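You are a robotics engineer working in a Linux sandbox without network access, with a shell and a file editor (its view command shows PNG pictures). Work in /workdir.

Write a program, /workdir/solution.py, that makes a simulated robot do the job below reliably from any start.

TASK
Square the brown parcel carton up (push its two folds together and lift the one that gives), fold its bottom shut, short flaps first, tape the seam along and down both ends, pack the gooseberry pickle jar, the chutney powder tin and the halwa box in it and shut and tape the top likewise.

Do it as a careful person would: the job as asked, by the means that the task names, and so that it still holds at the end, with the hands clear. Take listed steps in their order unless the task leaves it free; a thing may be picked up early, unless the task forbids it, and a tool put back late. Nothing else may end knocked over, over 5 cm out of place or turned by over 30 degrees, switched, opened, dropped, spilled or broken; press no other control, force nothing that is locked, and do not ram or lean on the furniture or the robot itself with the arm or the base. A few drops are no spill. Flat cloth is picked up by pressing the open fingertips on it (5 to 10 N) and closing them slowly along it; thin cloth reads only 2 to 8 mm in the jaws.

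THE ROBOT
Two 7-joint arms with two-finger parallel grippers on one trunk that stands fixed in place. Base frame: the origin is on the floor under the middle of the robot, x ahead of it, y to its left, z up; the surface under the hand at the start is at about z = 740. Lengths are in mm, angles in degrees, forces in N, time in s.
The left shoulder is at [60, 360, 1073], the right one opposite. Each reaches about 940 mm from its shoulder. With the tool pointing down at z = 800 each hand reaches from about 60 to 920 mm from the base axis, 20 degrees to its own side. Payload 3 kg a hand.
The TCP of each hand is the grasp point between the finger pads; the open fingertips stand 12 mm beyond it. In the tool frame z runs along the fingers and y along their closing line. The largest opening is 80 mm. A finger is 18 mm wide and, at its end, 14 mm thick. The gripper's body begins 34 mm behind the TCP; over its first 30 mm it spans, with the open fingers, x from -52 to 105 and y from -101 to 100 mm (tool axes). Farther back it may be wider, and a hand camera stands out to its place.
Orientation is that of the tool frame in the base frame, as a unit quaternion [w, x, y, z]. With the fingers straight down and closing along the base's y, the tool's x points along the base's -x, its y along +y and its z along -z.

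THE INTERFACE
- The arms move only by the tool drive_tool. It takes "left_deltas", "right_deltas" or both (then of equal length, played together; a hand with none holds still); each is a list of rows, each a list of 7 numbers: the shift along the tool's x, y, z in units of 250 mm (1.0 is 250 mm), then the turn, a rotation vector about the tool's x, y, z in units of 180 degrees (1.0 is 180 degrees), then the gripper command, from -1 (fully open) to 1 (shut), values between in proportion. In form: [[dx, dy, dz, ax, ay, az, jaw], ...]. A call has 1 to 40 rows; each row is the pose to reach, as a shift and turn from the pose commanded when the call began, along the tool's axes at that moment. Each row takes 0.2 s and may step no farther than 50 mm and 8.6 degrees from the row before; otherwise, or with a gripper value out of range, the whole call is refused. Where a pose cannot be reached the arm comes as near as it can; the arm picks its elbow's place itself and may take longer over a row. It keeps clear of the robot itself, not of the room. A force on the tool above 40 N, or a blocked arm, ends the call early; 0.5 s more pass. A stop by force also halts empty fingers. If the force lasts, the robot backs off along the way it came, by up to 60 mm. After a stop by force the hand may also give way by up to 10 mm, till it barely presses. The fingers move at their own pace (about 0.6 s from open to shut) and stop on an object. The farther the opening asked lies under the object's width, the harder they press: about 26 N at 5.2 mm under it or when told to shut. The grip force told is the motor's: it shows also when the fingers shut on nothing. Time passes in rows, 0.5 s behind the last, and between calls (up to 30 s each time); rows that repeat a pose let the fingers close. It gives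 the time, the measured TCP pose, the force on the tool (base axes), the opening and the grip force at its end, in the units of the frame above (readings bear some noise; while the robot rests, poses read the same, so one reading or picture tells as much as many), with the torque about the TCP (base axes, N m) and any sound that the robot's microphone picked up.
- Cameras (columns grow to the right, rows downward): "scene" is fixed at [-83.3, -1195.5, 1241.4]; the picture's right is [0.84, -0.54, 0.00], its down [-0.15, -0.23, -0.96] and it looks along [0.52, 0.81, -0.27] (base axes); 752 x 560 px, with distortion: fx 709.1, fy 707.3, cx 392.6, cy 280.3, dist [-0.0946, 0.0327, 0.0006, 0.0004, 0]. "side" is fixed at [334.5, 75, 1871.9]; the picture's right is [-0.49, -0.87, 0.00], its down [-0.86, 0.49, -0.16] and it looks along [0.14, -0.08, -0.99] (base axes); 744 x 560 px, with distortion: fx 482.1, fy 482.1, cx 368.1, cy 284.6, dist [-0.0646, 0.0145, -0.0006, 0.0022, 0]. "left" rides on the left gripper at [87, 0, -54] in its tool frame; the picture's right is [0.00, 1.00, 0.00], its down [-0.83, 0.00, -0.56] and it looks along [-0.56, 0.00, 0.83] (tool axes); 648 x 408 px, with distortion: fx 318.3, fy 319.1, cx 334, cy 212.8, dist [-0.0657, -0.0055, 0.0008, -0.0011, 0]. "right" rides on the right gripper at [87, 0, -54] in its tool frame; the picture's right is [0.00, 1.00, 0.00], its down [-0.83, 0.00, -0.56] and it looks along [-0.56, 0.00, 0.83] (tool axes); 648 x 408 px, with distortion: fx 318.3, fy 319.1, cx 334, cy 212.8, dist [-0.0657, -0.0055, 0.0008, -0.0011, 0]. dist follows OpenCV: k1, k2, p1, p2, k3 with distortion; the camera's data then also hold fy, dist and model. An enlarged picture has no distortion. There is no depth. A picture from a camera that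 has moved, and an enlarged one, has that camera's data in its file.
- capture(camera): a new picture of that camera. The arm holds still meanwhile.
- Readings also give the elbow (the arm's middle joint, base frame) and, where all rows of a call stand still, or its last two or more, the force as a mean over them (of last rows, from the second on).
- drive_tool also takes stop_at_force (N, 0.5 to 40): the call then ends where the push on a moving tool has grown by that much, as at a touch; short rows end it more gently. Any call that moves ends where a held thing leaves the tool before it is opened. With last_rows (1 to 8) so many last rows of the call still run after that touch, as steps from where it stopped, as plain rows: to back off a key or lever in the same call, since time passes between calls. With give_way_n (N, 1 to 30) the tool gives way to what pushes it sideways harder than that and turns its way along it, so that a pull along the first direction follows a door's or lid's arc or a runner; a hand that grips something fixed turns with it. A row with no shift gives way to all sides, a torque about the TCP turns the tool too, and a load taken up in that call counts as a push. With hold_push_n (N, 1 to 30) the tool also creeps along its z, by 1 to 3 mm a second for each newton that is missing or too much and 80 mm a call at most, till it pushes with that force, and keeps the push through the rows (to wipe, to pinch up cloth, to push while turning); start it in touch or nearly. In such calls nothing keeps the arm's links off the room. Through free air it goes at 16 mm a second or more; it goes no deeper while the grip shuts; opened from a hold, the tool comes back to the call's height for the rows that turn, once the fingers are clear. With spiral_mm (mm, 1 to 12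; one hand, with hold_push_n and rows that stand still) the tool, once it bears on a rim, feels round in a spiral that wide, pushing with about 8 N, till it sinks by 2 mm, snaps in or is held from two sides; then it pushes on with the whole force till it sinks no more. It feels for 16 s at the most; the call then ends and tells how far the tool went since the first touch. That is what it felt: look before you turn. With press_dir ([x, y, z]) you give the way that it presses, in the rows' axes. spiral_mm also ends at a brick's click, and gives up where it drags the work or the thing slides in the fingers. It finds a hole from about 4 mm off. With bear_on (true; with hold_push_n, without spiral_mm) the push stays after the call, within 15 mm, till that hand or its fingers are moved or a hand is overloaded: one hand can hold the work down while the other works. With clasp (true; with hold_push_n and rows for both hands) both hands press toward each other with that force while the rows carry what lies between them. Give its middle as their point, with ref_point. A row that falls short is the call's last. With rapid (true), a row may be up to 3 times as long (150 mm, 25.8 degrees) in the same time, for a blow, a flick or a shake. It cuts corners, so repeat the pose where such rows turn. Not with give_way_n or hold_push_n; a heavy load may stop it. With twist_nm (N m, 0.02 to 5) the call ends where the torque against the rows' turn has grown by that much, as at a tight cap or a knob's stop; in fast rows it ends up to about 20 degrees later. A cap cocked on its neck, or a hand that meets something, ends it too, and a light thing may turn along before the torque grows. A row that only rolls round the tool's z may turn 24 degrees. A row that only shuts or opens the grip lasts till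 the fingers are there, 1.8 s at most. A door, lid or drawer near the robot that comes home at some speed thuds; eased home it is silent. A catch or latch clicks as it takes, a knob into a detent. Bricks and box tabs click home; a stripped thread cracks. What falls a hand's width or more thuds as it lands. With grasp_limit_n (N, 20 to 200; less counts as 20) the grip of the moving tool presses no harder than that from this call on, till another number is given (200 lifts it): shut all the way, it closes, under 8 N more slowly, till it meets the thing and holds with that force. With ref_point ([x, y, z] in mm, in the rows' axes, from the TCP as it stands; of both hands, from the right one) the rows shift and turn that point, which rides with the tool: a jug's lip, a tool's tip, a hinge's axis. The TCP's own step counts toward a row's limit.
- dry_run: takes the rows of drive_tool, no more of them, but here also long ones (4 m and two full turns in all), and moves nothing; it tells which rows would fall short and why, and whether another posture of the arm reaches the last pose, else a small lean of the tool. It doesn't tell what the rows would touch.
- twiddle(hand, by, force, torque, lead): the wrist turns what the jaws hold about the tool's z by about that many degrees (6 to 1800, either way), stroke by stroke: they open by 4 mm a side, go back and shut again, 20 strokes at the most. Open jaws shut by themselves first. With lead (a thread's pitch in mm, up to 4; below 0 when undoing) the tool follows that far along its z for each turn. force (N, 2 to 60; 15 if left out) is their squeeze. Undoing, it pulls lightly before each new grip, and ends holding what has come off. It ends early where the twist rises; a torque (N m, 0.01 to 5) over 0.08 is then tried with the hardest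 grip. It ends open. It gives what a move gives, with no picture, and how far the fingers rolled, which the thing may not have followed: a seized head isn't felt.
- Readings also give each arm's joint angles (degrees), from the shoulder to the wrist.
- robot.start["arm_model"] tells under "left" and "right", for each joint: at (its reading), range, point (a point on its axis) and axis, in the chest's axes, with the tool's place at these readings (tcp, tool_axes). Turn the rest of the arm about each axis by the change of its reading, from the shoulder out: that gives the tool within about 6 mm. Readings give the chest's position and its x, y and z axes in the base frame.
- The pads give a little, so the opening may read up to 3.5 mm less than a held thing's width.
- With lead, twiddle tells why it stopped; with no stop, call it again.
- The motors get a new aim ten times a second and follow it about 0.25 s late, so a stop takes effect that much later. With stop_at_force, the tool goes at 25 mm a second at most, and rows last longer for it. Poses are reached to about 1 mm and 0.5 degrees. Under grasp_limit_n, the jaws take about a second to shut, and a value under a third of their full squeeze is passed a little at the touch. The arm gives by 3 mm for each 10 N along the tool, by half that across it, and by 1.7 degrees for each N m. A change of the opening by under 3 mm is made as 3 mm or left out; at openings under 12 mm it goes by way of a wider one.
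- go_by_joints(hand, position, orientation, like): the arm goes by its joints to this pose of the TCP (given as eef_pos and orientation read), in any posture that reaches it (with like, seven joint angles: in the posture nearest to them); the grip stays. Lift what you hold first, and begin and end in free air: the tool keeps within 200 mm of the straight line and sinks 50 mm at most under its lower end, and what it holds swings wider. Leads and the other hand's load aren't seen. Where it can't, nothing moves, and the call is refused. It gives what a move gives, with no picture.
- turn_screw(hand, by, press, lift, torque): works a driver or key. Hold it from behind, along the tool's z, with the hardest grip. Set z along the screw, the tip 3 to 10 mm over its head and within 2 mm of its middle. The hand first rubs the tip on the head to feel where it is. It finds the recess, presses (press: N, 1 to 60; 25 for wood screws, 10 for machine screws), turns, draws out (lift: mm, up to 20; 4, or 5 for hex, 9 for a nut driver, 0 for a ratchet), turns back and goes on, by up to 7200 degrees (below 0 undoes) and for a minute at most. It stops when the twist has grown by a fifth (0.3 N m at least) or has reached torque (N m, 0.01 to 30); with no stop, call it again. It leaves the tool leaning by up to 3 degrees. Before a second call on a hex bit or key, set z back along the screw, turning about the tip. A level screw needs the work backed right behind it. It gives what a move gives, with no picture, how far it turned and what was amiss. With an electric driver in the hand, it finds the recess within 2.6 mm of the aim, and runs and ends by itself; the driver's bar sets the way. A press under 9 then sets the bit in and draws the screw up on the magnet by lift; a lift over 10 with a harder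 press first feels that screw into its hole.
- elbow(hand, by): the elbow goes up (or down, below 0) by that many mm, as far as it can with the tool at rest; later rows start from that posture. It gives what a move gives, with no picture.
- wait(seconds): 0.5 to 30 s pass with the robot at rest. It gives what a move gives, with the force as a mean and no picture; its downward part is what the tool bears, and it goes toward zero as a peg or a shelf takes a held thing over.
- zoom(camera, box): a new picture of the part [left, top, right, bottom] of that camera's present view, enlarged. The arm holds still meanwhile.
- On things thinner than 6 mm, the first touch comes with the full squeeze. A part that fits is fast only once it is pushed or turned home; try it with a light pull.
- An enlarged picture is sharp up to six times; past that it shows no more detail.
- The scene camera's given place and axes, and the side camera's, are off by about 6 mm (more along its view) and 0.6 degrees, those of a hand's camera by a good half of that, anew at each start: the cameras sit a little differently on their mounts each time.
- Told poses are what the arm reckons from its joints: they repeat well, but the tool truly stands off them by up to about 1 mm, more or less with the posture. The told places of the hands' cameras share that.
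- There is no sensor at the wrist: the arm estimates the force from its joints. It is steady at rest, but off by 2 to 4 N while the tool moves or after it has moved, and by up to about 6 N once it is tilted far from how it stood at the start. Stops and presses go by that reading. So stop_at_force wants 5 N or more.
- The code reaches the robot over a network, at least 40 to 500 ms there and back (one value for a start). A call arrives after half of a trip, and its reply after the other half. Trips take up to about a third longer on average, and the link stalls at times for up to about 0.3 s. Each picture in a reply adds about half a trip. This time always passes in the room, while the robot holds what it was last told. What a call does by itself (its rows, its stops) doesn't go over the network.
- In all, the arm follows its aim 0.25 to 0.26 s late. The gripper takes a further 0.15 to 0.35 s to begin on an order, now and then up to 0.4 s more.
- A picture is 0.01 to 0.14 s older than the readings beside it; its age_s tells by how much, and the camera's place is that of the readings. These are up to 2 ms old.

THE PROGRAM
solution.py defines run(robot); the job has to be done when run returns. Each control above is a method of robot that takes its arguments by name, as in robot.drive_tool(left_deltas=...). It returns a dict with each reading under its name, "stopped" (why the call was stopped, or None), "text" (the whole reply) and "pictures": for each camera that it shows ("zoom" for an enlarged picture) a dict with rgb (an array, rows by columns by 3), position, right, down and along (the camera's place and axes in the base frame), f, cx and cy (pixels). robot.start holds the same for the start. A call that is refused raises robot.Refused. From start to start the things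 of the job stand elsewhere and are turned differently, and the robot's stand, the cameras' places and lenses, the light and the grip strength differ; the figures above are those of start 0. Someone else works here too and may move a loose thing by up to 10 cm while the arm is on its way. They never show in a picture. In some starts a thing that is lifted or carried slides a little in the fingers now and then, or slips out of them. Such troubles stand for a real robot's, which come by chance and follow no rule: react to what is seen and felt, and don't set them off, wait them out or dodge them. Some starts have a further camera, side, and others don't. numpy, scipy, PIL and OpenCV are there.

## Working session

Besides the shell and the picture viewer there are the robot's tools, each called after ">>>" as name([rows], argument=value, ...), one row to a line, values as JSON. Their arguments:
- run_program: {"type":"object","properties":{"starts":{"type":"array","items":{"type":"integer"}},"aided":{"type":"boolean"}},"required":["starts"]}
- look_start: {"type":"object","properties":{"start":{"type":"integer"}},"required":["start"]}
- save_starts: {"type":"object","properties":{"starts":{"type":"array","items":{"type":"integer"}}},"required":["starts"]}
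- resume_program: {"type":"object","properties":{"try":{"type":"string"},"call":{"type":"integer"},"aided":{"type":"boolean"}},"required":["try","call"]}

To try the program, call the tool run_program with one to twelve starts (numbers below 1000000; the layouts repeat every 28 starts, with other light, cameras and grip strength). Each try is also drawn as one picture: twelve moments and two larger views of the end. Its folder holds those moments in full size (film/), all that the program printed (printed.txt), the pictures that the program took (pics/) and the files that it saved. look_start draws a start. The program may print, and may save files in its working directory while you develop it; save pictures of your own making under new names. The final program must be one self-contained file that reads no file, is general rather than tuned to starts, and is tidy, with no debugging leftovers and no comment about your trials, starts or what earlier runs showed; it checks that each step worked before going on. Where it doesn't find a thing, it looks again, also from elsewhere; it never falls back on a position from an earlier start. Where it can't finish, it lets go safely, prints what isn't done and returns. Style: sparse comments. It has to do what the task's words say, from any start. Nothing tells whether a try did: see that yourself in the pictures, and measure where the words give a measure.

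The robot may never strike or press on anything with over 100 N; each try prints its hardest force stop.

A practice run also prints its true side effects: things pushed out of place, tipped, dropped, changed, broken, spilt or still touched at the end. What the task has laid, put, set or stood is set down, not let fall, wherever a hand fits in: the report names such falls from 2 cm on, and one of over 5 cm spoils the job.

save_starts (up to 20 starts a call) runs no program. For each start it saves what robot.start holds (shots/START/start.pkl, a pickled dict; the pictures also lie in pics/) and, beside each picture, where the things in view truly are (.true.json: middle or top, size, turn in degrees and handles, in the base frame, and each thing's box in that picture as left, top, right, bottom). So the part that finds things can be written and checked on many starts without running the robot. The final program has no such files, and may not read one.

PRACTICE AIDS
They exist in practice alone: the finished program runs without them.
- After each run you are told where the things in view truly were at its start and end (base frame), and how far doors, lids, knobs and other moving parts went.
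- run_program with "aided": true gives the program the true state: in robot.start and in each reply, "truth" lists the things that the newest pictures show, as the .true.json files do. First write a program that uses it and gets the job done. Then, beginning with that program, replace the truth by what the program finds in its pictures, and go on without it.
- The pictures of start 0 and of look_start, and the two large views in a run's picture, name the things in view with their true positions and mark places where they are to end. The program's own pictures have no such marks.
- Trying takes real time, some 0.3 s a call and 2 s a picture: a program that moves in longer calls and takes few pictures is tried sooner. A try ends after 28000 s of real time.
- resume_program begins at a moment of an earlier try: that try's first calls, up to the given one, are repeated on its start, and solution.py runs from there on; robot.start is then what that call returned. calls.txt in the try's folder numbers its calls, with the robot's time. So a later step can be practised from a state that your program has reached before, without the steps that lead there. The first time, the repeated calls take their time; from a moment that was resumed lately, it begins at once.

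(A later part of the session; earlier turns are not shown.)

```bash
cd /workdir && cat p/20_rig.py p/30_poses.py
```

```text
# ---------------------------------------------------------------- motion

class Blocked(Failed):
    """A move ended early."""


class Refused(Blocked):
    """A move was not begun."""


class Slipped(Blocked):
    """What a hand held has left it."""


def key(left=None, right=None, step=45, turn=8):
    """One waypoint of a way; a hand without a pose holds still. step and turn set the speed."""
    return {'left': left, 'right': right, 'step': step, 'turn': turn}


def pair(pose_of, step=45, turn=8):
    return key(pose_of(-1), pose_of(1), step, turn)


def jaws(pose, opening):
    return pose[0], pose[1], opening


def tracks(way):
    """The poses of each hand that the way uses, in step with each other and closely spaced."""
    poses = {h: [k[h] for k in way] for h in HANDS if any(k[h] for k in way)}
    for own in poses.values():
        for i, pose in enumerate(own):
            own[i] = pose or (own[i - 1] if i else next(p for p in own if p))
    out = {h: own[:1] for h, own in poses.items()}
    for i in range(1, len(way)):
        rows = max(row_count(own[i - 1], own[i], 50, 15) for own in poses.values())
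        for h, own in poses.items():
            out[h] += between(own[i - 1], own[i], rows)
    return out


def unwound(turns):
    """The rotation vectors (in half turns), continued past a half turn without a jump."""
    out = turns[:1]
    for turn in turns[1:]:
        out.append(min((turn, turn - 2 * turn / (np.linalg.norm(turn) + 1e-9)), key=lambda t: np.linalg.norm(t - out[-1])))
    return out


def shortfall(text):
    """By how much, in mm, a reply says that poses are missed; a degree counts as 4 mm."""
    return max((float(mm) + 4 * float(deg) for mm, deg in re.findall(r'short by ([\d.]+) mm and ([\d.]+)', text)), default=math.inf)


class Rig:
    """The robot, driven by hand poses in the base frame."""

    def __init__(self, robot, ground):
        self.robot, self.reply, self.ground = robot, robot.start, ground
        self.arms = {h: Arm(robot.start, h) for h in HANDS}
        self.aim = {h: jaws(self.pose(h), 80) for h in HANDS}
        self.load = dict.fromkeys(HANDS)
        self.heard = ''

    def pose(self, hand):
        w, x, y, z = self.reply[hand + '_orientation']
        return V(*self.reply[hand + '_eef_pos']), Rotation.from_quat([x, y, z, w]).as_matrix()

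    def joints(self, hand):
        return V(*self.reply[hand + '_joint angles'])

    def opening(self, hand):
        return self.reply[hand + '_grip_width']

    def force(self, hand):
        return V(*self.reply[hand + '_ft_force'])

    def send(self, control, **arguments):
        try:
            self.reply = getattr(self.robot, control)(**arguments)
        except self.robot.Refused as refusal:
            raise Refused(str(refusal)) from None
        self.heard += ' '.join(line for line in self.reply['text'].split('\n') if line.startswith('heard'))

    def hears(self, sound, way, **options):
        """Follow the way and tell whether the sound came meanwhile."""
        self.heard = ''
        self.follow(way, **options)
        return sound in self.heard

    def resume(self, hands):
        for h in hands:
            self.aim[h] = jaws(self.pose(h), self.aim[h][2])

    def follow(self, way, **options):
        """Drive along the way. Returns False if stop_at_force ended it."""
        rows = {h: [] for h in HANDS if any(k[h] for k in way)}
        at = {h: self.aim[h] for h in rows}
        for k in way:
            to = {h: (*k[h], at[h][2])[:3] if k[h] else at[h] for h in rows}
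            count = max(row_count(at[h], to[h], k['step'], k['turn']) for h in rows)
            for h in rows:
                rows[h] += [jaws(pose, to[h][2]) for pose in between(at[h], to[h], count)]
            at = to
        total = max(map(len, rows.values()), default=0)
        return all(self.drive({h: own[i:i + 40] for h, own in rows.items()}, options) for i in range(0, total, 40))

    def deltas(self, rows):
        deltas = {}
        for h, own in rows.items():
            origin, axes, _ = self.aim[h]
            turns = unwound([rotvec(axes.T @ R) / math.pi for _, R, _ in own])
            deltas[h + '_deltas'] = [[*(axes.T @ (p - origin) / 250).tolist(), *turn.tolist(), 1 - w / 40] for (p, _, w), turn in zip(own, turns)]
        return deltas

    def drive(self, rows, options):
        self.send('drive_tool', **self.deltas(rows), **options)
        self.aim.update({h: own[-1] for h, own in rows.items()})
        why, short = self.reply['stopped'], 'out of reach' in self.reply['text']
        if short or 'hold_push_n' in options:
            self.resume(rows)
        if short and shortfall(self.reply['text']) > 20:
            why = why or 'a pose is out of reach'
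        if not why:
            return True
        self.resume(rows)
        if 'stop_at_force' in options and 'limit' not in why and 'force' in why:
            return False
        raise (Slipped if 'left the tool' in why else Blocked)(why)

    def solid(self, hand, q):
        body = self.arms[hand].body(q)
        if self.load[hand] is None:
            return body
        return np.vstack([body, placed(self.load[hand], self.arms[hand].forward(q))])

    def room(self, hand, postures):
        """How near the arm's links come to the table and what stands on it."""
        links = np.vstack([self.arms[hand].body(q)[11:LINKS] for q in postures])
        return min(self.ground.clearance(links), (links[:, 2] - links[:, 3]).min() - TABLE - 20)

    def neutral(self, hand, pose):
        """The pose; or, at its place, one that lets an empty hand make a wide turn to it the right way round."""
        wide = self.load[hand] is None and np.linalg.norm(rotvec(self.aim[hand][1].T @ pose[1])) > 2
        return pose[0], DOWN if wide else pose[1]

    def postures(self, hand, track):
        """Ways for the arm to follow the track, best first: (worth, postures, whether it needs a change of posture)."""
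        arm, now = self.arms[hand], self.joints(hand)
        lead, lead_margin = arm.follow(now, [self.pose(hand), self.neutral(hand, track[0]), track[0]])
        starts, middle = [(lead[-1], False)] * (lead_margin > 0), len(track) // 2
        seeds = V(0, 0, 20, 120, 0, 70, -20) + np.random.default_rng(1).normal(size=(24, 7)) * V(40, 35, 40, 20, 60, 25, 90)
        for seed in seeds:
            q, margin = arm.solve(np.clip(seed, arm.low, arm.high), track[middle], relax=25, steps=40)
            if margin > 0:
                q, margin = arm.solve(arm.follow(q, track[middle::-1])[0][-1], track[0], relax=6)
                if margin > 0 and all(abs(q - other).max() > 12 for other, _ in starts):
                    starts.append((q, True))
        found = []
        for q, change in starts:
            qs, margin = arm.follow(q, track)
            effort = change * (6 + 0.01 * abs(q - now).sum()) + 0.02 * (abs(q[0]) + abs(q[2]))
            found.append((min(margin, self.room(hand, qs) / 3, 22) - effort, qs, change))
        return sorted(found, key=lambda f: -f[0])[:6]

    def plan(self, way, failed):
        """The changes of posture, by hand, that suit the way best, keep the arms apart and avoid the failed sets."""
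        choices = {h: [(worth, qs[0], change, [self.solid(h, q) for q in qs]) for worth, qs, change in self.postures(h, track)]
                   for h, track in tracks(way).items()}

        def worth(chosen):
            own = [choice[0] for choice in chosen.values()]
            if len(own) > 1:
                apart = min(min(gap(a[:LINKS], b), gap(a, b[:LINKS])) for a, b in zip(chosen['left'][3], chosen['right'][3]))
                own.append(min(apart - 25, 40) / 2)
            return min(own) + 0.1 * sum(own) - 30 * sum(all(abs(chosen[h][1] - q).max() < 10 for h, q in bad.items()) for bad in failed)

        sets = [dict(zip(choices, chosen)) for chosen in itertools.product(*choices.values())]
        if not sets:
            raise Blocked('no posture reaches the work')
        return {h: choice[1] for h, choice in max(sets, key=worth).items() if choice[2]}

    def make_way(self, hand, postures):
        """Move the other hand aside while the arm would come near it in these postures."""
        other, solids = HANDS[hand == 'left'], [self.solid(hand, q) for q in postures]
        for x, aside in ((420, 450), (380, 580), (300, 700)):
            p, R, _ = self.aim[other]
            if -SIDE[other] * p[1] < aside - 10 and min(gap(solid, self.solid(other, self.joints(other))) for solid in solids) < 60:
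                self.follow([key(**{other: (V(x, -SIDE[other] * aside, max(p[2], TABLE + 400)), R)})])

    def change_posture(self, hand, posture):
        """Go to the posture by the joints, in legs along a route that stays high."""
        arm, now = self.arms[hand], self.joints(hand)
        posture = np.clip(posture, arm.low + 14, arm.high - 14)

        def legs(via):
            return np.vstack([np.linspace(a, b, 2 + int(abs(b - a).max() / 15))[1:] for a, b in ((now, via), (via, posture))])

        def worth(via):
            moving = np.vstack([self.solid(hand, q)[LINKS - 3:] for q in legs(via)])
            room = min(self.ground.clearance(moving), (moving[:, 2] - moving[:, 3]).min() - TABLE - 130, moving[:, 0].min() - 180)
            return min(room, 60) - 0.1 * np.linalg.norm(via - middle)

        middle = (now + posture) / 2
        noise = np.random.default_rng(1).normal(size=(30, 7)) * V(20, 20, 20, 20, 30, 30, 10)
        route = legs(max(np.clip(np.vstack([middle, middle + noise]), arm.low + 18, arm.high - 18), key=worth))
        self.make_way(hand, route)
        while len(route):
            count = next(n for n in range(len(route), 0, -1) if n == 1 or arm.keeps_close(self.joints(hand), route[:n]))
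            p, R = arm.forward(route[count - 1])[:2]
            x, y, z, w = Rotation.from_matrix(R).as_quat().tolist()
            self.send('go_by_joints', hand=hand, position=p.tolist(), orientation=[w, x, y, z], like=route[count - 1].tolist())
            self.resume([hand])
            if self.reply['stopped']:
                raise Blocked(self.reply['stopped'])
            route = route[count:]

    def faults(self, lead, way, tolerance):
        """The sets of present postures at the way's start, by hand, in which the lead and the way cannot be followed."""
        track, start = tracks(lead + way), len(next(iter(tracks(lead + way[:1]).values())))
        postures = {h: self.arms[h].follow(self.joints(h), [self.pose(h)] + own)[0][1:] for h, own in track.items()}
        if len(track) == 1:
            self.make_way(*next(iter(postures.items())))
        chosen = np.unique(np.linspace(0, len(next(iter(track.values()))) - 1, 40).round().astype(int))
        text = self.rehearse({h: [own[i] for i in chosen] for h, own in track.items()})
        if shortfall(text) < tolerance:
            text = ''
        if 'other arm' in text:
            return [{h: postures[h][start - 1] for h in track}]
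        return [{h: postures[h][start - 1]} for h in track if f'{h} hand would fall short' in text or self.room(h, postures[h]) < 5]

    def rehearse(self, rows):
        """What the robot says about the rows, or about as many of them as it takes."""
        try:
            return self.robot.dry_run(**self.deltas({h: [jaws(pose, 80) for pose in own] for h, own in rows.items()}))['text']
        except self.robot.Refused:
            count = len(next(iter(rows.values()))) * 4 // 5
            return self.rehearse({h: own[:count] for h, own in rows.items()}) if count else ''

    def enter(self, way, spot):
        """Bring the hands to the way's start, in fit postures and by way of high poses on their own sides of the spot."""
        outer, failed = {}, []
        self.resume(HANDS)
        for h, ((p, R, *_), *_) in tracks(way).items():
            y = spot.c[1] - SIDE[h] * max(190, SIDE[h] * (spot.c[1] - p[1]))
            hanging = 0 if self.load[h] is None else -(self.load[h][:, :3] @ R[2] - self.load[h][:, 3]).min()
            outer[h] = V(np.clip(p[0], 350, 520), y, max(p[2], TABLE + max(350, 265 + hanging))), R
        way = [key(**outer), key(**{h: next(k[h] for k in way if k[h]) for h in outer})] + way
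        for tolerance in (0, 0, 0, 8, 14, 20):
            lead = [key(**{h: self.neutral(h, pose) for h, pose in outer.items()})]
            faults = self.faults(lead, way, tolerance)
            if not faults:
                return self.follow(lead + way[:2])
            failed += faults
            for h, posture in self.plan(way, failed).items():
                try:
                    self.change_posture(h, posture)
                except Refused:
                    failed.append({h: posture})
        raise Blocked('no posture suits the work')

    def withdraw(self):
        """Let go of everything but a load, back off, rise and uncross the arms."""
        self.resume(HANDS)
        loose, back, high = {}, {}, {}
        for h, (p, R, _) in self.aim.items():
            if self.opening(h) < 10:
                self.load[h] = None
            empty = self.load[h] is None
            loose[h] = p, R, min(80, self.opening(h) + 14) * empty
            back[h] = p - R[:, 2] * 40 * empty * (p[2] < TABLE + 250), R
            high[h] = V(*back[h][0][:2], max(back[h][0][2], TABLE + (270 if empty else 420))), R
        way = [key(**loose)] * 3 + [key(**back, step=15), key(**high, step=30)]
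        p, R = high['left']
        if p[1] < high['right'][0][1] + 150:
            way += [key((V(min(p[0], 330), y, p[2]), R)) for y in (p[1], 300)]
        for stretch in (way[:4], way[4:5], way[5:]):
            with contextlib.suppress(Blocked):
                self.follow(stretch)


# ---------------------------------------------------------------- hand poses

def heel_pose(tube, s, z, lean):
    """Left fingertips against the left fold of the lying carton."""
    R = frame(tube.e * sind(lean) - UP * cosd(lean), tube.e)
    return tip_at(tube.at(s, 0, z + 18 * sind(lean)), R, 9)


def fold_pose(tube, s, z):
    """Right fingertips against the right fold of the lying carton."""
    return tip_at(tube.at(s, 0, z), frame(-UP, -tube.e), 9)


def straddle_pose(tube, angle, dz, lean, ds=0.0):
    """Right hand with one finger on the lying carton's upper wall and one beside its corner."""
    R = frame(-tube.e * sind(lean) - UP * cosd(lean), -tube.n)
    return tip_at(tube.at(50 + 140 * cosd(angle) + ds, 0, 7 + 140 * sind(angle) + dz), R, 0, 28)


def crease_pose(box, side, hinge, inset, dz, slope, aside):
    """Fingertips on a short flap, inset from its hinge."""
    R = frame(-side * box.e * cosd(slope) - UP * sind(slope), UP)
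    return tip_at(box.at(side * (101.7 - inset), side * aside, hinge + dz), R, -9)


def keeper_pose(box, z, n=-28.0, lean=0.0):
    """Left hand with one finger on each short flap."""
    return tip_at(box.at(0, n, z), frame(box.n * sind(lean) - UP * cosd(lean), -box.n))


def flap_pose(box, side, hinge, angle, reach, lean, x, back=0.0):
    """The fingers touch a long flap that is folded in by angle, reach from its hinge, at x and back from their ends."""
    R = frame(-side * box.n * sind(lean) - UP * cosd(lean), side * box.n)
    inset, z = reach * sind(angle) - 1.8 * cosd(angle), reach * cosd(angle) + 1.8 * sind(angle)
    return tip_at(box.at(0, side * (71.7 - inset), hinge + z) + R[:, 2] * back, R, x)


def spread_pose(box, side, angle, out=0.0, dz=0.0):
    """Fingertips on the inner face of a long top flap that is folded out by angle."""
    lean = np.interp(angle, [10, 65], [24, 6])
    R = frame(-side * box.n * sind(lean) - UP * cosd(lean), side * box.n)
    edge, back = (9, 14) if angle < 90 + lean else (-9, 30)
    slope = max(lean, angle)
    n = 71.7 + 70 * sind(angle) - back * sind(slope) - 1.8 * cosd(angle) + out
    z = 103 + 70 * cosd(angle) - back * cosd(slope) + 1.8 * sind(angle) + dz
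    return tip_at(box.at(0, side * n, z), R, edge)


def seam_pose(box, s, z, lean=0.0, n=0.0):
    """Left hand with one finger on each long flap."""
    return tip_at(box.at(s, n, z), frame(box.e * sind(lean) - UP * cosd(lean), box.e))


def clasp_pose(box, side, tilt, lift=0.0, squeeze=0.0):
    """Fingertips on an end wall of the upturned carton, which has rolled away by tilt."""
    roll, up = rot(box.e, -tilt), rot(box.e, 50) @ UP
    R = frame(-side * box.e * cosd(12) - up * sind(12), up)
    middle = box.at(0, 0, 87 * cosd(tilt) + 73.3 * sind(tilt) + lift)
    return middle + roll @ (side * box.e * (103.5 - squeeze) - box.n * 38 + UP * 58 - R @ V(9, 0, 12)), roll @ R


def nudge_pose(box, side, squeeze, z):
    """Open fingertips against an end wall."""
    return tip_at(box.at(side * (103.5 - squeeze), 0, z), frame(-side * box.e * cosd(66) - UP * sind(66), UP), 9)


@dataclasses.dataclass
class Hold:
    """How the gun sits in the hand: the fingers' tilt against the roll's axis, and the roller's place along and above them."""
    tilt: float = 18.4
    along: float = 173.0
    above: float = 0.0

    @property
    def tool(self):
        return frame(V(sind(self.tilt), 0, -cosd(self.tilt)), -X)

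    @property
    def roller(self):
        return V(self.along, -33, self.above)

    def place(self, pose):
        """The roller's middle and the gun's axes with the hand at this pose."""
        axes = pose[1] @ self.tool.T
        return pose[0] + axes @ self.roller, axes


def roller_pose(box, hold, s, z, pitch, n=0.0):
    """Right hand holding the gun with its roller across the seam; pitch 0 has the handle above the roller."""
    x = -UP * cosd(pitch) - box.e * sind(pitch)
    gun = np.column_stack([x, np.cross(box.n, x), box.n])
    return box.at(s, n, z) - gun @ hold.roller, gun @ hold.tool
```

```bash
cd /workdir && cat p/35_ways.py p/38_models.py
```

```text
# ---------------------------------------------------------------- ways

def dragging_way(route):
    """The right fingertips press on the flat carton and slide it along the route."""
    def on(spot, z):
        return jaws(tip_at(spot.at(70, 0, z), frame(-UP, -spot.n)), 80)

    return ([key(right=on(route[0], 120)), key(right=on(route[0], 26)), key(right=on(route[0], 11), step=6), key(right=on(route[0], 4), step=1.2)]
            + [key(right=on(spot, 4), step=14, turn=3) for spot in route[1:]] + [key(right=on(route[-1], 120))])


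def opening_way(tube):
    """Both hands push the folds together and the right one lifts its fold."""
    def lifted(angle, shift):
        squeeze, lean = np.interp(angle, [8, 20], [6, 4]), np.clip(angle - 30, 8, 50)
        level = angle - math.degrees(18 * (sind(lean) - sind(8)) / 200)
        return key(heel_pose(tube, shift + squeeze - 100, np.interp(angle, [12, 30], [0, 1.5]), lean),
                   fold_pose(tube, shift - squeeze + 100 + 140 * cosd(level), 140 * sind(level) + np.interp(level, [2, 30, 90], [3, 4.5, 3])))

    def beside(out, left, right, step):
        return key(jaws(heel_pose(tube, -100 - out, left, 8), 50), jaws(fold_pose(tube, 240 + out, right), 50), step)

    way = [beside(12, 120, 120, 45), beside(12, 18, 18, 45), beside(12, 4, 8, 7), beside(12, 0, 6.5, 1.5), beside(1, 0, 6.5, 6), beside(-6, 0, 8, 2.5)]
    way += [lifted(a, np.interp(a, [30, 70], [0, 60])) for a in np.linspace(4, 88, 35)]
    way += [lifted(a, 60) for a in np.linspace(85, 42, 13)]
    left, right = shifted(way[-1]['left'], -20 * tube.e), shifted(way[-1]['right'], 25 * tube.e)
    return way + [key(left, right, 9), key(shifted(left, UP * 250), shifted(right, UP * 170))]


def bending_way(tube, angle):
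    """The right hand takes the raised corner on past square, so that the folds lose their set."""
    def behind(spot, a, out=0.0, z=1.5):
        return jaws(heel_pose(spot, min(-90, 11 * cosd(a) / sind(a) - 102) - out, z, 50), 50)

    way = [key(behind(tube, angle, 14, 140), jaws(straddle_pose(tube, angle, 80, 20, 12), 56)),
           key(behind(tube, angle, 14, 8), straddle_pose(tube, angle, 15, 20, 12)),
           key(behind(tube, angle, 3), straddle_pose(tube, angle, 4, 20, 12), 7)]
    for a in np.linspace(angle, 84, 20):
        moved = tube.moved(np.interp(a, [angle + 8, 84], [0, 75]))
        way.append(key(behind(moved, a), straddle_pose(moved, a, np.interp(a, [angle, 78, 84], [4, 3, 2]), 20, np.interp(a, [50, 70], [-3, 0]))))
    heel = way[-1]['left']
    way += [key(right=straddle_pose(moved, a, dz, 20), step=1.3) for a, dz in ((86, -1), (88, -4))]
    way += [key(shifted(heel, tube.e * s + UP * z)) for s, z in ((-30, 10), (-60, 220), (-260, 260))]
    way += [key(right=straddle_pose(moved, a, np.interp(a, [90, 120], [-4, -2]), np.interp(a, [90, 110], [20, 0])))
            for a in np.linspace(91, 131, 15)]
    way += [key(right=straddle_pose(moved, a, np.interp(a, [60, 105, 120], [3, -3, -2]), 0)) for a in np.linspace(128, 60, 21)]
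    return way + [key(right=straddle_pose(moved, 60, 150, 0))]


def sliding_way(tube, angle, by):
    """The right fingers push the lying carton to the left by its upper corner, which yields at first."""
    def at(s, dz, step):
        return key(right=jaws(fold_pose(tube, 102 + 140 * cosd(angle) + s, 140 * sind(angle) + dz), 80), step=step)

    return [at(25, 120, 45), at(25, -15, 30), at(-by - 45, -15, 12), at(20 - by, 0, 12), at(20 - by, 120, 45)]


def standing_way(tube, angle, goal, foot):
    """The left hand takes the lying carton by its upper near flap and stands it at goal."""
    height, start = 140 * sind(angle) + 7, tube.at(70 * cosd(angle))

    def grip(tilt, bend, t, lift, slide):
        turn = rot(UP, t * wrap(goal.yaw - tube.yaw)) @ rot(-tube.e, tilt)
        middle = start + (goal.c - start) * t + tube.n * slide + UP * (foot * sind(tilt) + height / 2 * cosd(tilt) + lift)
        along = rot(-tube.e, bend) @ tube.n
        return middle + turn @ (UP * (height / 2 - 1.7) - tube.n * 51 - along * 48), turn @ frame(along, -tube.e)

    carry = [grip(8 + 82 * t, 27 * (1 - t), t, np.interp(t, [0, .3, 1], [0, 12, 15]), 9 * (1 - t)) for t in np.linspace(0, 1, 19)]
    around = grip(0, 0, 0, 0, 0)[0], carry[0][1]
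    before, down = shifted(around, UP * 5 - tube.n * 55), shifted(carry[-1], -15 * UP)
    way = [key(jaws(shifted(before, UP * 130), 80)), key(before), key(around, step=20), key(jaws(around, 40)),
           key(jaws(carry[0], 30), step=8), key(jaws(carry[0], 0))]
    way += [key(pose, step=25) for pose in carry[1:]] + [key(down, step=4), key(jaws(down, 40))]
    return way + [key(shifted(down, UP * z - goal.e * s), step=30) for s, z in ((15, 30), (70, 90))]


def creasing_way(box, shut):
    """Both hands fold the short flaps in: (approach, press, retreat).

    Until its bottom is shut the carton is skewed, and a finger of each hand stands beside a long flap to keep it from spinning.
    """
    hinge, reach, low, aside, opening = (99, 22, 30, 0, 0) if shut else (168, 28, 18, 44, 64)

    def at(inset, dz, slope, step=45):
        return pair(lambda side: jaws(crease_pose(box, side, hinge, inset, dz, slope, aside), opening), step)

    return ([at(-32, 120, 55), at(-32, 35, 37), at(-12, 35, 30, 10), at(0, 35, low + 4, 6), at(12, 32, low + 2, 6), at(reach - 4, 26, low, 6)],
            [at(reach, 16, low, 5), at(reach, -8, low, 5)],
            [at(reach - 4, 30, low, 12), at(-5, 45, 30, 15), at(-32, 120, 55)])


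def folding_way(box, hinge, spread):
    """The left hand keeps the short flaps down while the right folds the far flap, then folds the near one."""
    def push(side, lean):
        def at(angle, reach, lean, x, back=0, out=0, dz=0):
            return jaws(shifted(flap_pose(box, side, hinge + 4, angle, reach, lean, x, back), side * box.n * out + UP * dz), 30)

        if spread:
            before = [at(-75, 70, 15, -9, 14, 14, 130), at(-75, 70, 15, -9, 14, 14), at(-50, 70, 15, -9, 14), at(-25, 70, 15, -9, 14),
                      at(-8, 70, 25, -9, 2), at(10, 70, lean, -3)]
        else:
            before = [at(0, 70, lean, 3, 0, 30, 70), at(0, 70, lean, 3, 0, 22), at(0, 70, lean, 3), at(15, 70, lean, 0)]
        stroke = [at(30, 70, lean, -2), at(45, 70, lean, -3), at(60, 46, lean, 9), at(75, 35, lean, 9), at(90, 28, lean, 9, dz=-4)]
        return before[:2], before[2:] + stroke, [at(60, 35, lean, 9), at(40, 45, lean, -9, 0, 20, 90)]

    def keeper(z, n=-28):
        return jaws(keeper_pose(box, hinge + z, n, 6), 80)

    far, near = push(1, 40), push(-1, 38)
    way = [key(keeper(110), far[0][0]), key(keeper(48)), key(keeper(-8), step=12), key(right=far[0][1])]
    way += [key(right=pose, step=9, turn=4) for pose in far[1]]
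    way += [key(keeper(40), step=20), key(keeper(95, -45))] + [key(pose) for pose in near[0]]
    way += [key(pose, step=9, turn=4) for pose in near[1] + near[1][-1:] * 15]
    return way + [key(near[2][0], far[2][0], 12), key(near[2][1], far[2][1], 30)]


def gun_pose(gun, lift=0.0, hold=Hold()):
    """Right hand holding the gun where it lies on its side."""
    return gun.at(144 - hold.along, -17.5, 29 - hold.above + lift), rot(UP, gun.yaw) @ hold.tool


def over_gun(gun):
    return key(right=jaws(gun_pose(gun.moved(-60), 220, Hold(0)), 60))


def gripping_way(gun):
    """The fingers slide along the handle up to the roll, which then keeps the gun from swivelling: (grip, lift)."""
    def at(s, lift, opening, step=45):
        return key(right=jaws(gun_pose(gun.moved(s), lift), opening), step=step)

    return ([at(-16, 55, 60), at(-16, 0, 60, 12), *[at(-16, 0, 30)] * 4, at(4, 0, 30, 4), at(4, 0, 0)],
            [at(4, 30, 0, 8), at(0, 330, 0, 25)])


WALL_DEPTHS = (10, 26, 42)  # where the tape is pressed onto an end wall, below the edge


def taping_way(box, top, hold):
    """The left hand holds the flaps while the gun goes up one end, along the seam and down the other, in stages."""
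    def roller(s, z, pitch, step=45, turn=8, n=0):
        return key(right=roller_pose(box, hold, s, top + z, pitch, n), step=step, turn=turn)

    def holder(s, z, n=0, step=45, opening=54):
        return key(jaws(seam_pose(box, s, top + z, 12 * (s < 0), n), opening), step=step)

    passing, facing = np.interp(box.c[0], [450, 590], [-70, -170]), heading(box.yaw + 15)
    showing = roller(130, 90, 30, n=passing)['right']
    watching = showing[0] - facing * 200 + UP * 110, frame(facing * sind(35) - UP * cosd(35), -facing), 76
    # The fingers close as they descend, so that they keep their places on the turning flaps.
    landing = [holder(70, 44 * cosd(a) - 1, 0, 3, 144 - 88 * sind(a)) for a in range(50, 91, 8)]
    return {
        'show': [key(watching, showing)],
        'hold': [holder(-400, 300 - top, -200), roller(-150, 90, 20, n=passing), roller(-150, -43, 20, 30), holder(-200, 180, -260),
                 holder(20, 100, -180, 45, 76), holder(40, 58, -90, 45, 76),
                 holder(40, 52, 0, 25, 76), holder(70, 34, 0, 10, 76), *landing, holder(70, -5, 0, 3)],
        **{('near', z): [roller(-150, -z, 20, 15), roller(-101, -z, 4, turn=17), roller(-101, -z, 4), roller(-125, -z, 12)]
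           for z in WALL_DEPTHS[::-1]},
        'over': [roller(-120, 18, 14, 12), roller(-96, 18, 10, 12), roller(-96, 12, 10, 6)],
        'begin': [roller(-96, 10, 10), roller(-93, 10, 10, 1), roller(-70, 10, 8, 5)],
        'let go': [holder(70, 20, 0, 12), holder(70, 28, -110, 30), holder(-20, 50, -205)],
        'along': [roller(20, 10, 12, 5), roller(96, 10, 18, 5)],
        'round': [roller(104, 16, 25, 6), roller(120, 12, 50, 20), roller(122, -9, 82, 20),
                  holder(-70, 25, -130), holder(-70, 15, 0, 30), holder(-70, -5, 0, 5), roller(116, -9, 82, 6)],
        **{('far', z): [roller(114, -z, 82, 4)] * 3 for z in WALL_DEPTHS},
        'cut': [roller(128, -43, 80, 8), roller(165, -40, 40, 12), roller(250, -35, 15, 12)],
        'clear': [holder(-70, 40, 0, 20), key(holder(-70, 200, -120)['left'], roller(250, 210 - top, 15)['right'])],
    }


def turning_way(box, goal):
    """Both hands turn the upturned carton to goal, clasp its ends and roll it onto its far side."""
    def along(t):
        return Spot(*(box.c + (goal.c - box.c) * t)[:2], box.yaw + wrap(goal.yaw - box.yaw) * t)

    def clasp(tilt, lift, squeeze, step=8):
        return pair(lambda side: jaws(clasp_pose(goal, side, tilt, lift, squeeze), 26), step, 5 if step < 20 else 8)

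    def nudge(t, squeeze, z, step):
        return pair(lambda side: jaws(nudge_pose(along(t), side, squeeze, z), 70), step, 3)

    way = [nudge(0, -35, 270, 45), nudge(0, -20, 150, 45)] + [nudge(t, 0, 150, 9) for t in np.linspace(0, 1, 5)] + [nudge(1, -15, 150, 9)]
    way += [clasp(0, 0, -20, 45), clasp(0, 0, -3), clasp(0, 0, 4, 3)] + [clasp(tilt, 12, 4) for tilt in np.linspace(0, 90, 13)]
    return way + [clasp(90, 0, 4, 5), clasp(90, 0, -25, 15), clasp(90, 200, -50, 45)]


def spreading_way(box):
    """Both hands bend the long top flaps outwards, out of the way of the packing."""
    def at(angle, out=0, dz=0, step=9):
        return pair(lambda side: jaws(spread_pose(box, side, angle, out, dz), 50), step)

    return ([at(0, 30, 90, 45), at(0, -18, 35, 45), at(0, -18, 15, 15), at(0, -8, 0, 15)]
            + [at(a) for a in (*range(0, 120, 10), 118, 100, 80, 60, 45)] + [at(45, 0, 130, 45)])


def item_pose(spot, z, lean):
    """Left hand over an item, its camera towards spot.e and leaning that way."""
    return spot.at(0, 0, z), frame(-UP * cosd(lean) - spot.e * sind(lean), spot.e)


def packing_way(spot, top, width, goal, lean):
    """The left hand takes an item by its top and sets it into the carton: (take, carry, lower, leave)."""
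    def at(place, z, step=45, turn=8):
        return key(item_pose(place, z, lean), step=step, turn=turn)

    z, release = (top - 3, 83) if lean else (top - 5, 67)
    return ([key(jaws(item_pose(spot, z + 170, lean), width + 20)), at(spot, z + 30), at(spot, z, 10), key(jaws(item_pose(spot, z, lean), 0))],
            [at(spot, z + 20, 10), at(spot, 265, 30), at(goal, 265, 35, 6), at(goal, release + 75, 25)],
            [at(goal, release, 6)], [at(goal, release + 50, 15), at(goal, 265)])


def survey_key(x):
    """Both cameras look over the table."""
    return pair(lambda side: (V(x, -100 - side * 310, TABLE + 420), DOWN))


def near_key(spot):
    """Both cameras look at the spot slantwise."""
    return pair(lambda side: (spot.c + V(-150, -side * 150, 330), frame(-UP, heading(180 + side * 45))))


def ends_key(spot):
    """Each camera looks at an end wall of the standing carton."""
    return pair(lambda side: (spot.at(side * 215, 0, 300), frame(-UP * cosd(10) - side * spot.e * sind(10), side * spot.e)))


def perch_key(spot):
    """Both cameras look down at the spot, each from its own side."""
    return pair(lambda side: (spot.c + V(-83, -side * 190, 476), frame(-UP, -side * Y)))


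# ---------------------------------------------------------------- the things

@dataclasses.dataclass
class Carton:
    """spot is the middle of the lowest wall while the carton lies, and of its footprint once it stands.

    angle is that of its corners. short and long tell how far the near (or upper) flaps are folded in;
    the flaps of the other end are either straight or shut.
    """
    spot: Spot
    angle: float = 2.0
    standing: bool = False
    shut: bool = False
    short: float = 0.0
    long: float = 0.0

    @property
    def foot(self):
        return 53 if self.shut else 121

    @property
    def hinge(self):
        return 99 if self.shut else 168

    def middle(self):
        return self.spot if self.standing else self.spot.moved(70 * cosd(self.angle))

    def panels(self):
        """Middles, axes and half sizes of the walls and flaps."""
        rise = V(cosd(self.angle), 0, sind(self.angle))
        core, aside = 70 * rise + 3.3 * UP, np.cross(Y, rise)
        found = []
        for middle, across, inward, width, depth, fold in (
                (core - 70 * rise, X, UP, 100, 51, self.long), (core + 70 * rise, X, -UP, 100, 51, self.long),
                (core - 100 * X, rise, aside, 70, 47, self.short), (core + 100 * X, rise, -aside, 70, 47, self.short)):
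            middle = middle - 1.7 * inward
            found.append((middle, (across, Y, inward), (width, 50, 1.7)))
            for end, bent in ((-Y, fold), (Y, 90 * self.shut)):
                along = end * cosd(bent) + inward * sind(bent)
                found.append((middle + end * depth + along * 35, (across, along, np.cross(across, along)), (width - 0.5, 35, 1.7)))
        middles, axes, halves = (np.array(part, float) for part in zip(*found))
        turn = rot(UP, self.spot.yaw)
        if self.standing:
            middles, turn = middles - core - Y * self.foot, turn @ rot(-X, 90)
        return self.spot.c + middles @ turn.T, axes @ turn.T, halves


@dataclasses.dataclass
class Item:
    spot: Spot
    top: float


def disc(radius, s=0.0, n=0.0, z=0.0, count=24):
    """Points on a circle, each with its outward normal."""
    normals = np.array([heading(a) for a in np.arange(count) * 360 / count])
    return np.hstack([V(s, n, z) + radius * normals, normals])


def oblong(half_s, half_n, s=0.0, n=0.0, z=0.0):
    """Points on a rectangle's sides, each with its outward normal."""
    return np.array([(*(V(s, n, z) + sign * normal * out + along * t), *(sign * normal))
                     for normal, out, along, half in ((X, half_s, Y, half_n), (Y, half_n, X, half_s)) for sign in (-1, 1)
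                     for t in np.linspace(5 - half, half - 5, int(half / 3))])


@dataclasses.dataclass
class Kind:
    colour: str
    rim: np.ndarray
    height: float
    width: float
    yaws: tuple = (0,)

    def outline(self, spot):
        return cv2.convexHull((self.rim[:, :3] @ rot(UP, spot.yaw).T + spot.c)[:, :2].astype(np.float32))[:, 0]


ITEMS = HALWA, JAR, TIN = 'halwa box', 'gooseberry pickle jar', 'chutney powder tin'
KINDS = {HALWA: Kind('orange', oblong(40, 20), 60, 40, tuple(range(0, 180, 10))),
         JAR: Kind('yellow', disc(27), 68, 54), TIN: Kind('yellow', disc(27.5), 70, 55)}
BOARD, FLOOR = 8, 7  # heights of the board that the items come on, and of the carton's floor
GUN_RIM = np.vstack([disc(37.5, 36.5, 11.3, 54), oblong(63, 11.5, -90, -17.2, 43)])
GUN_ROLL = disc(45, 36.5, 11.3, 54)[:, :3]
```

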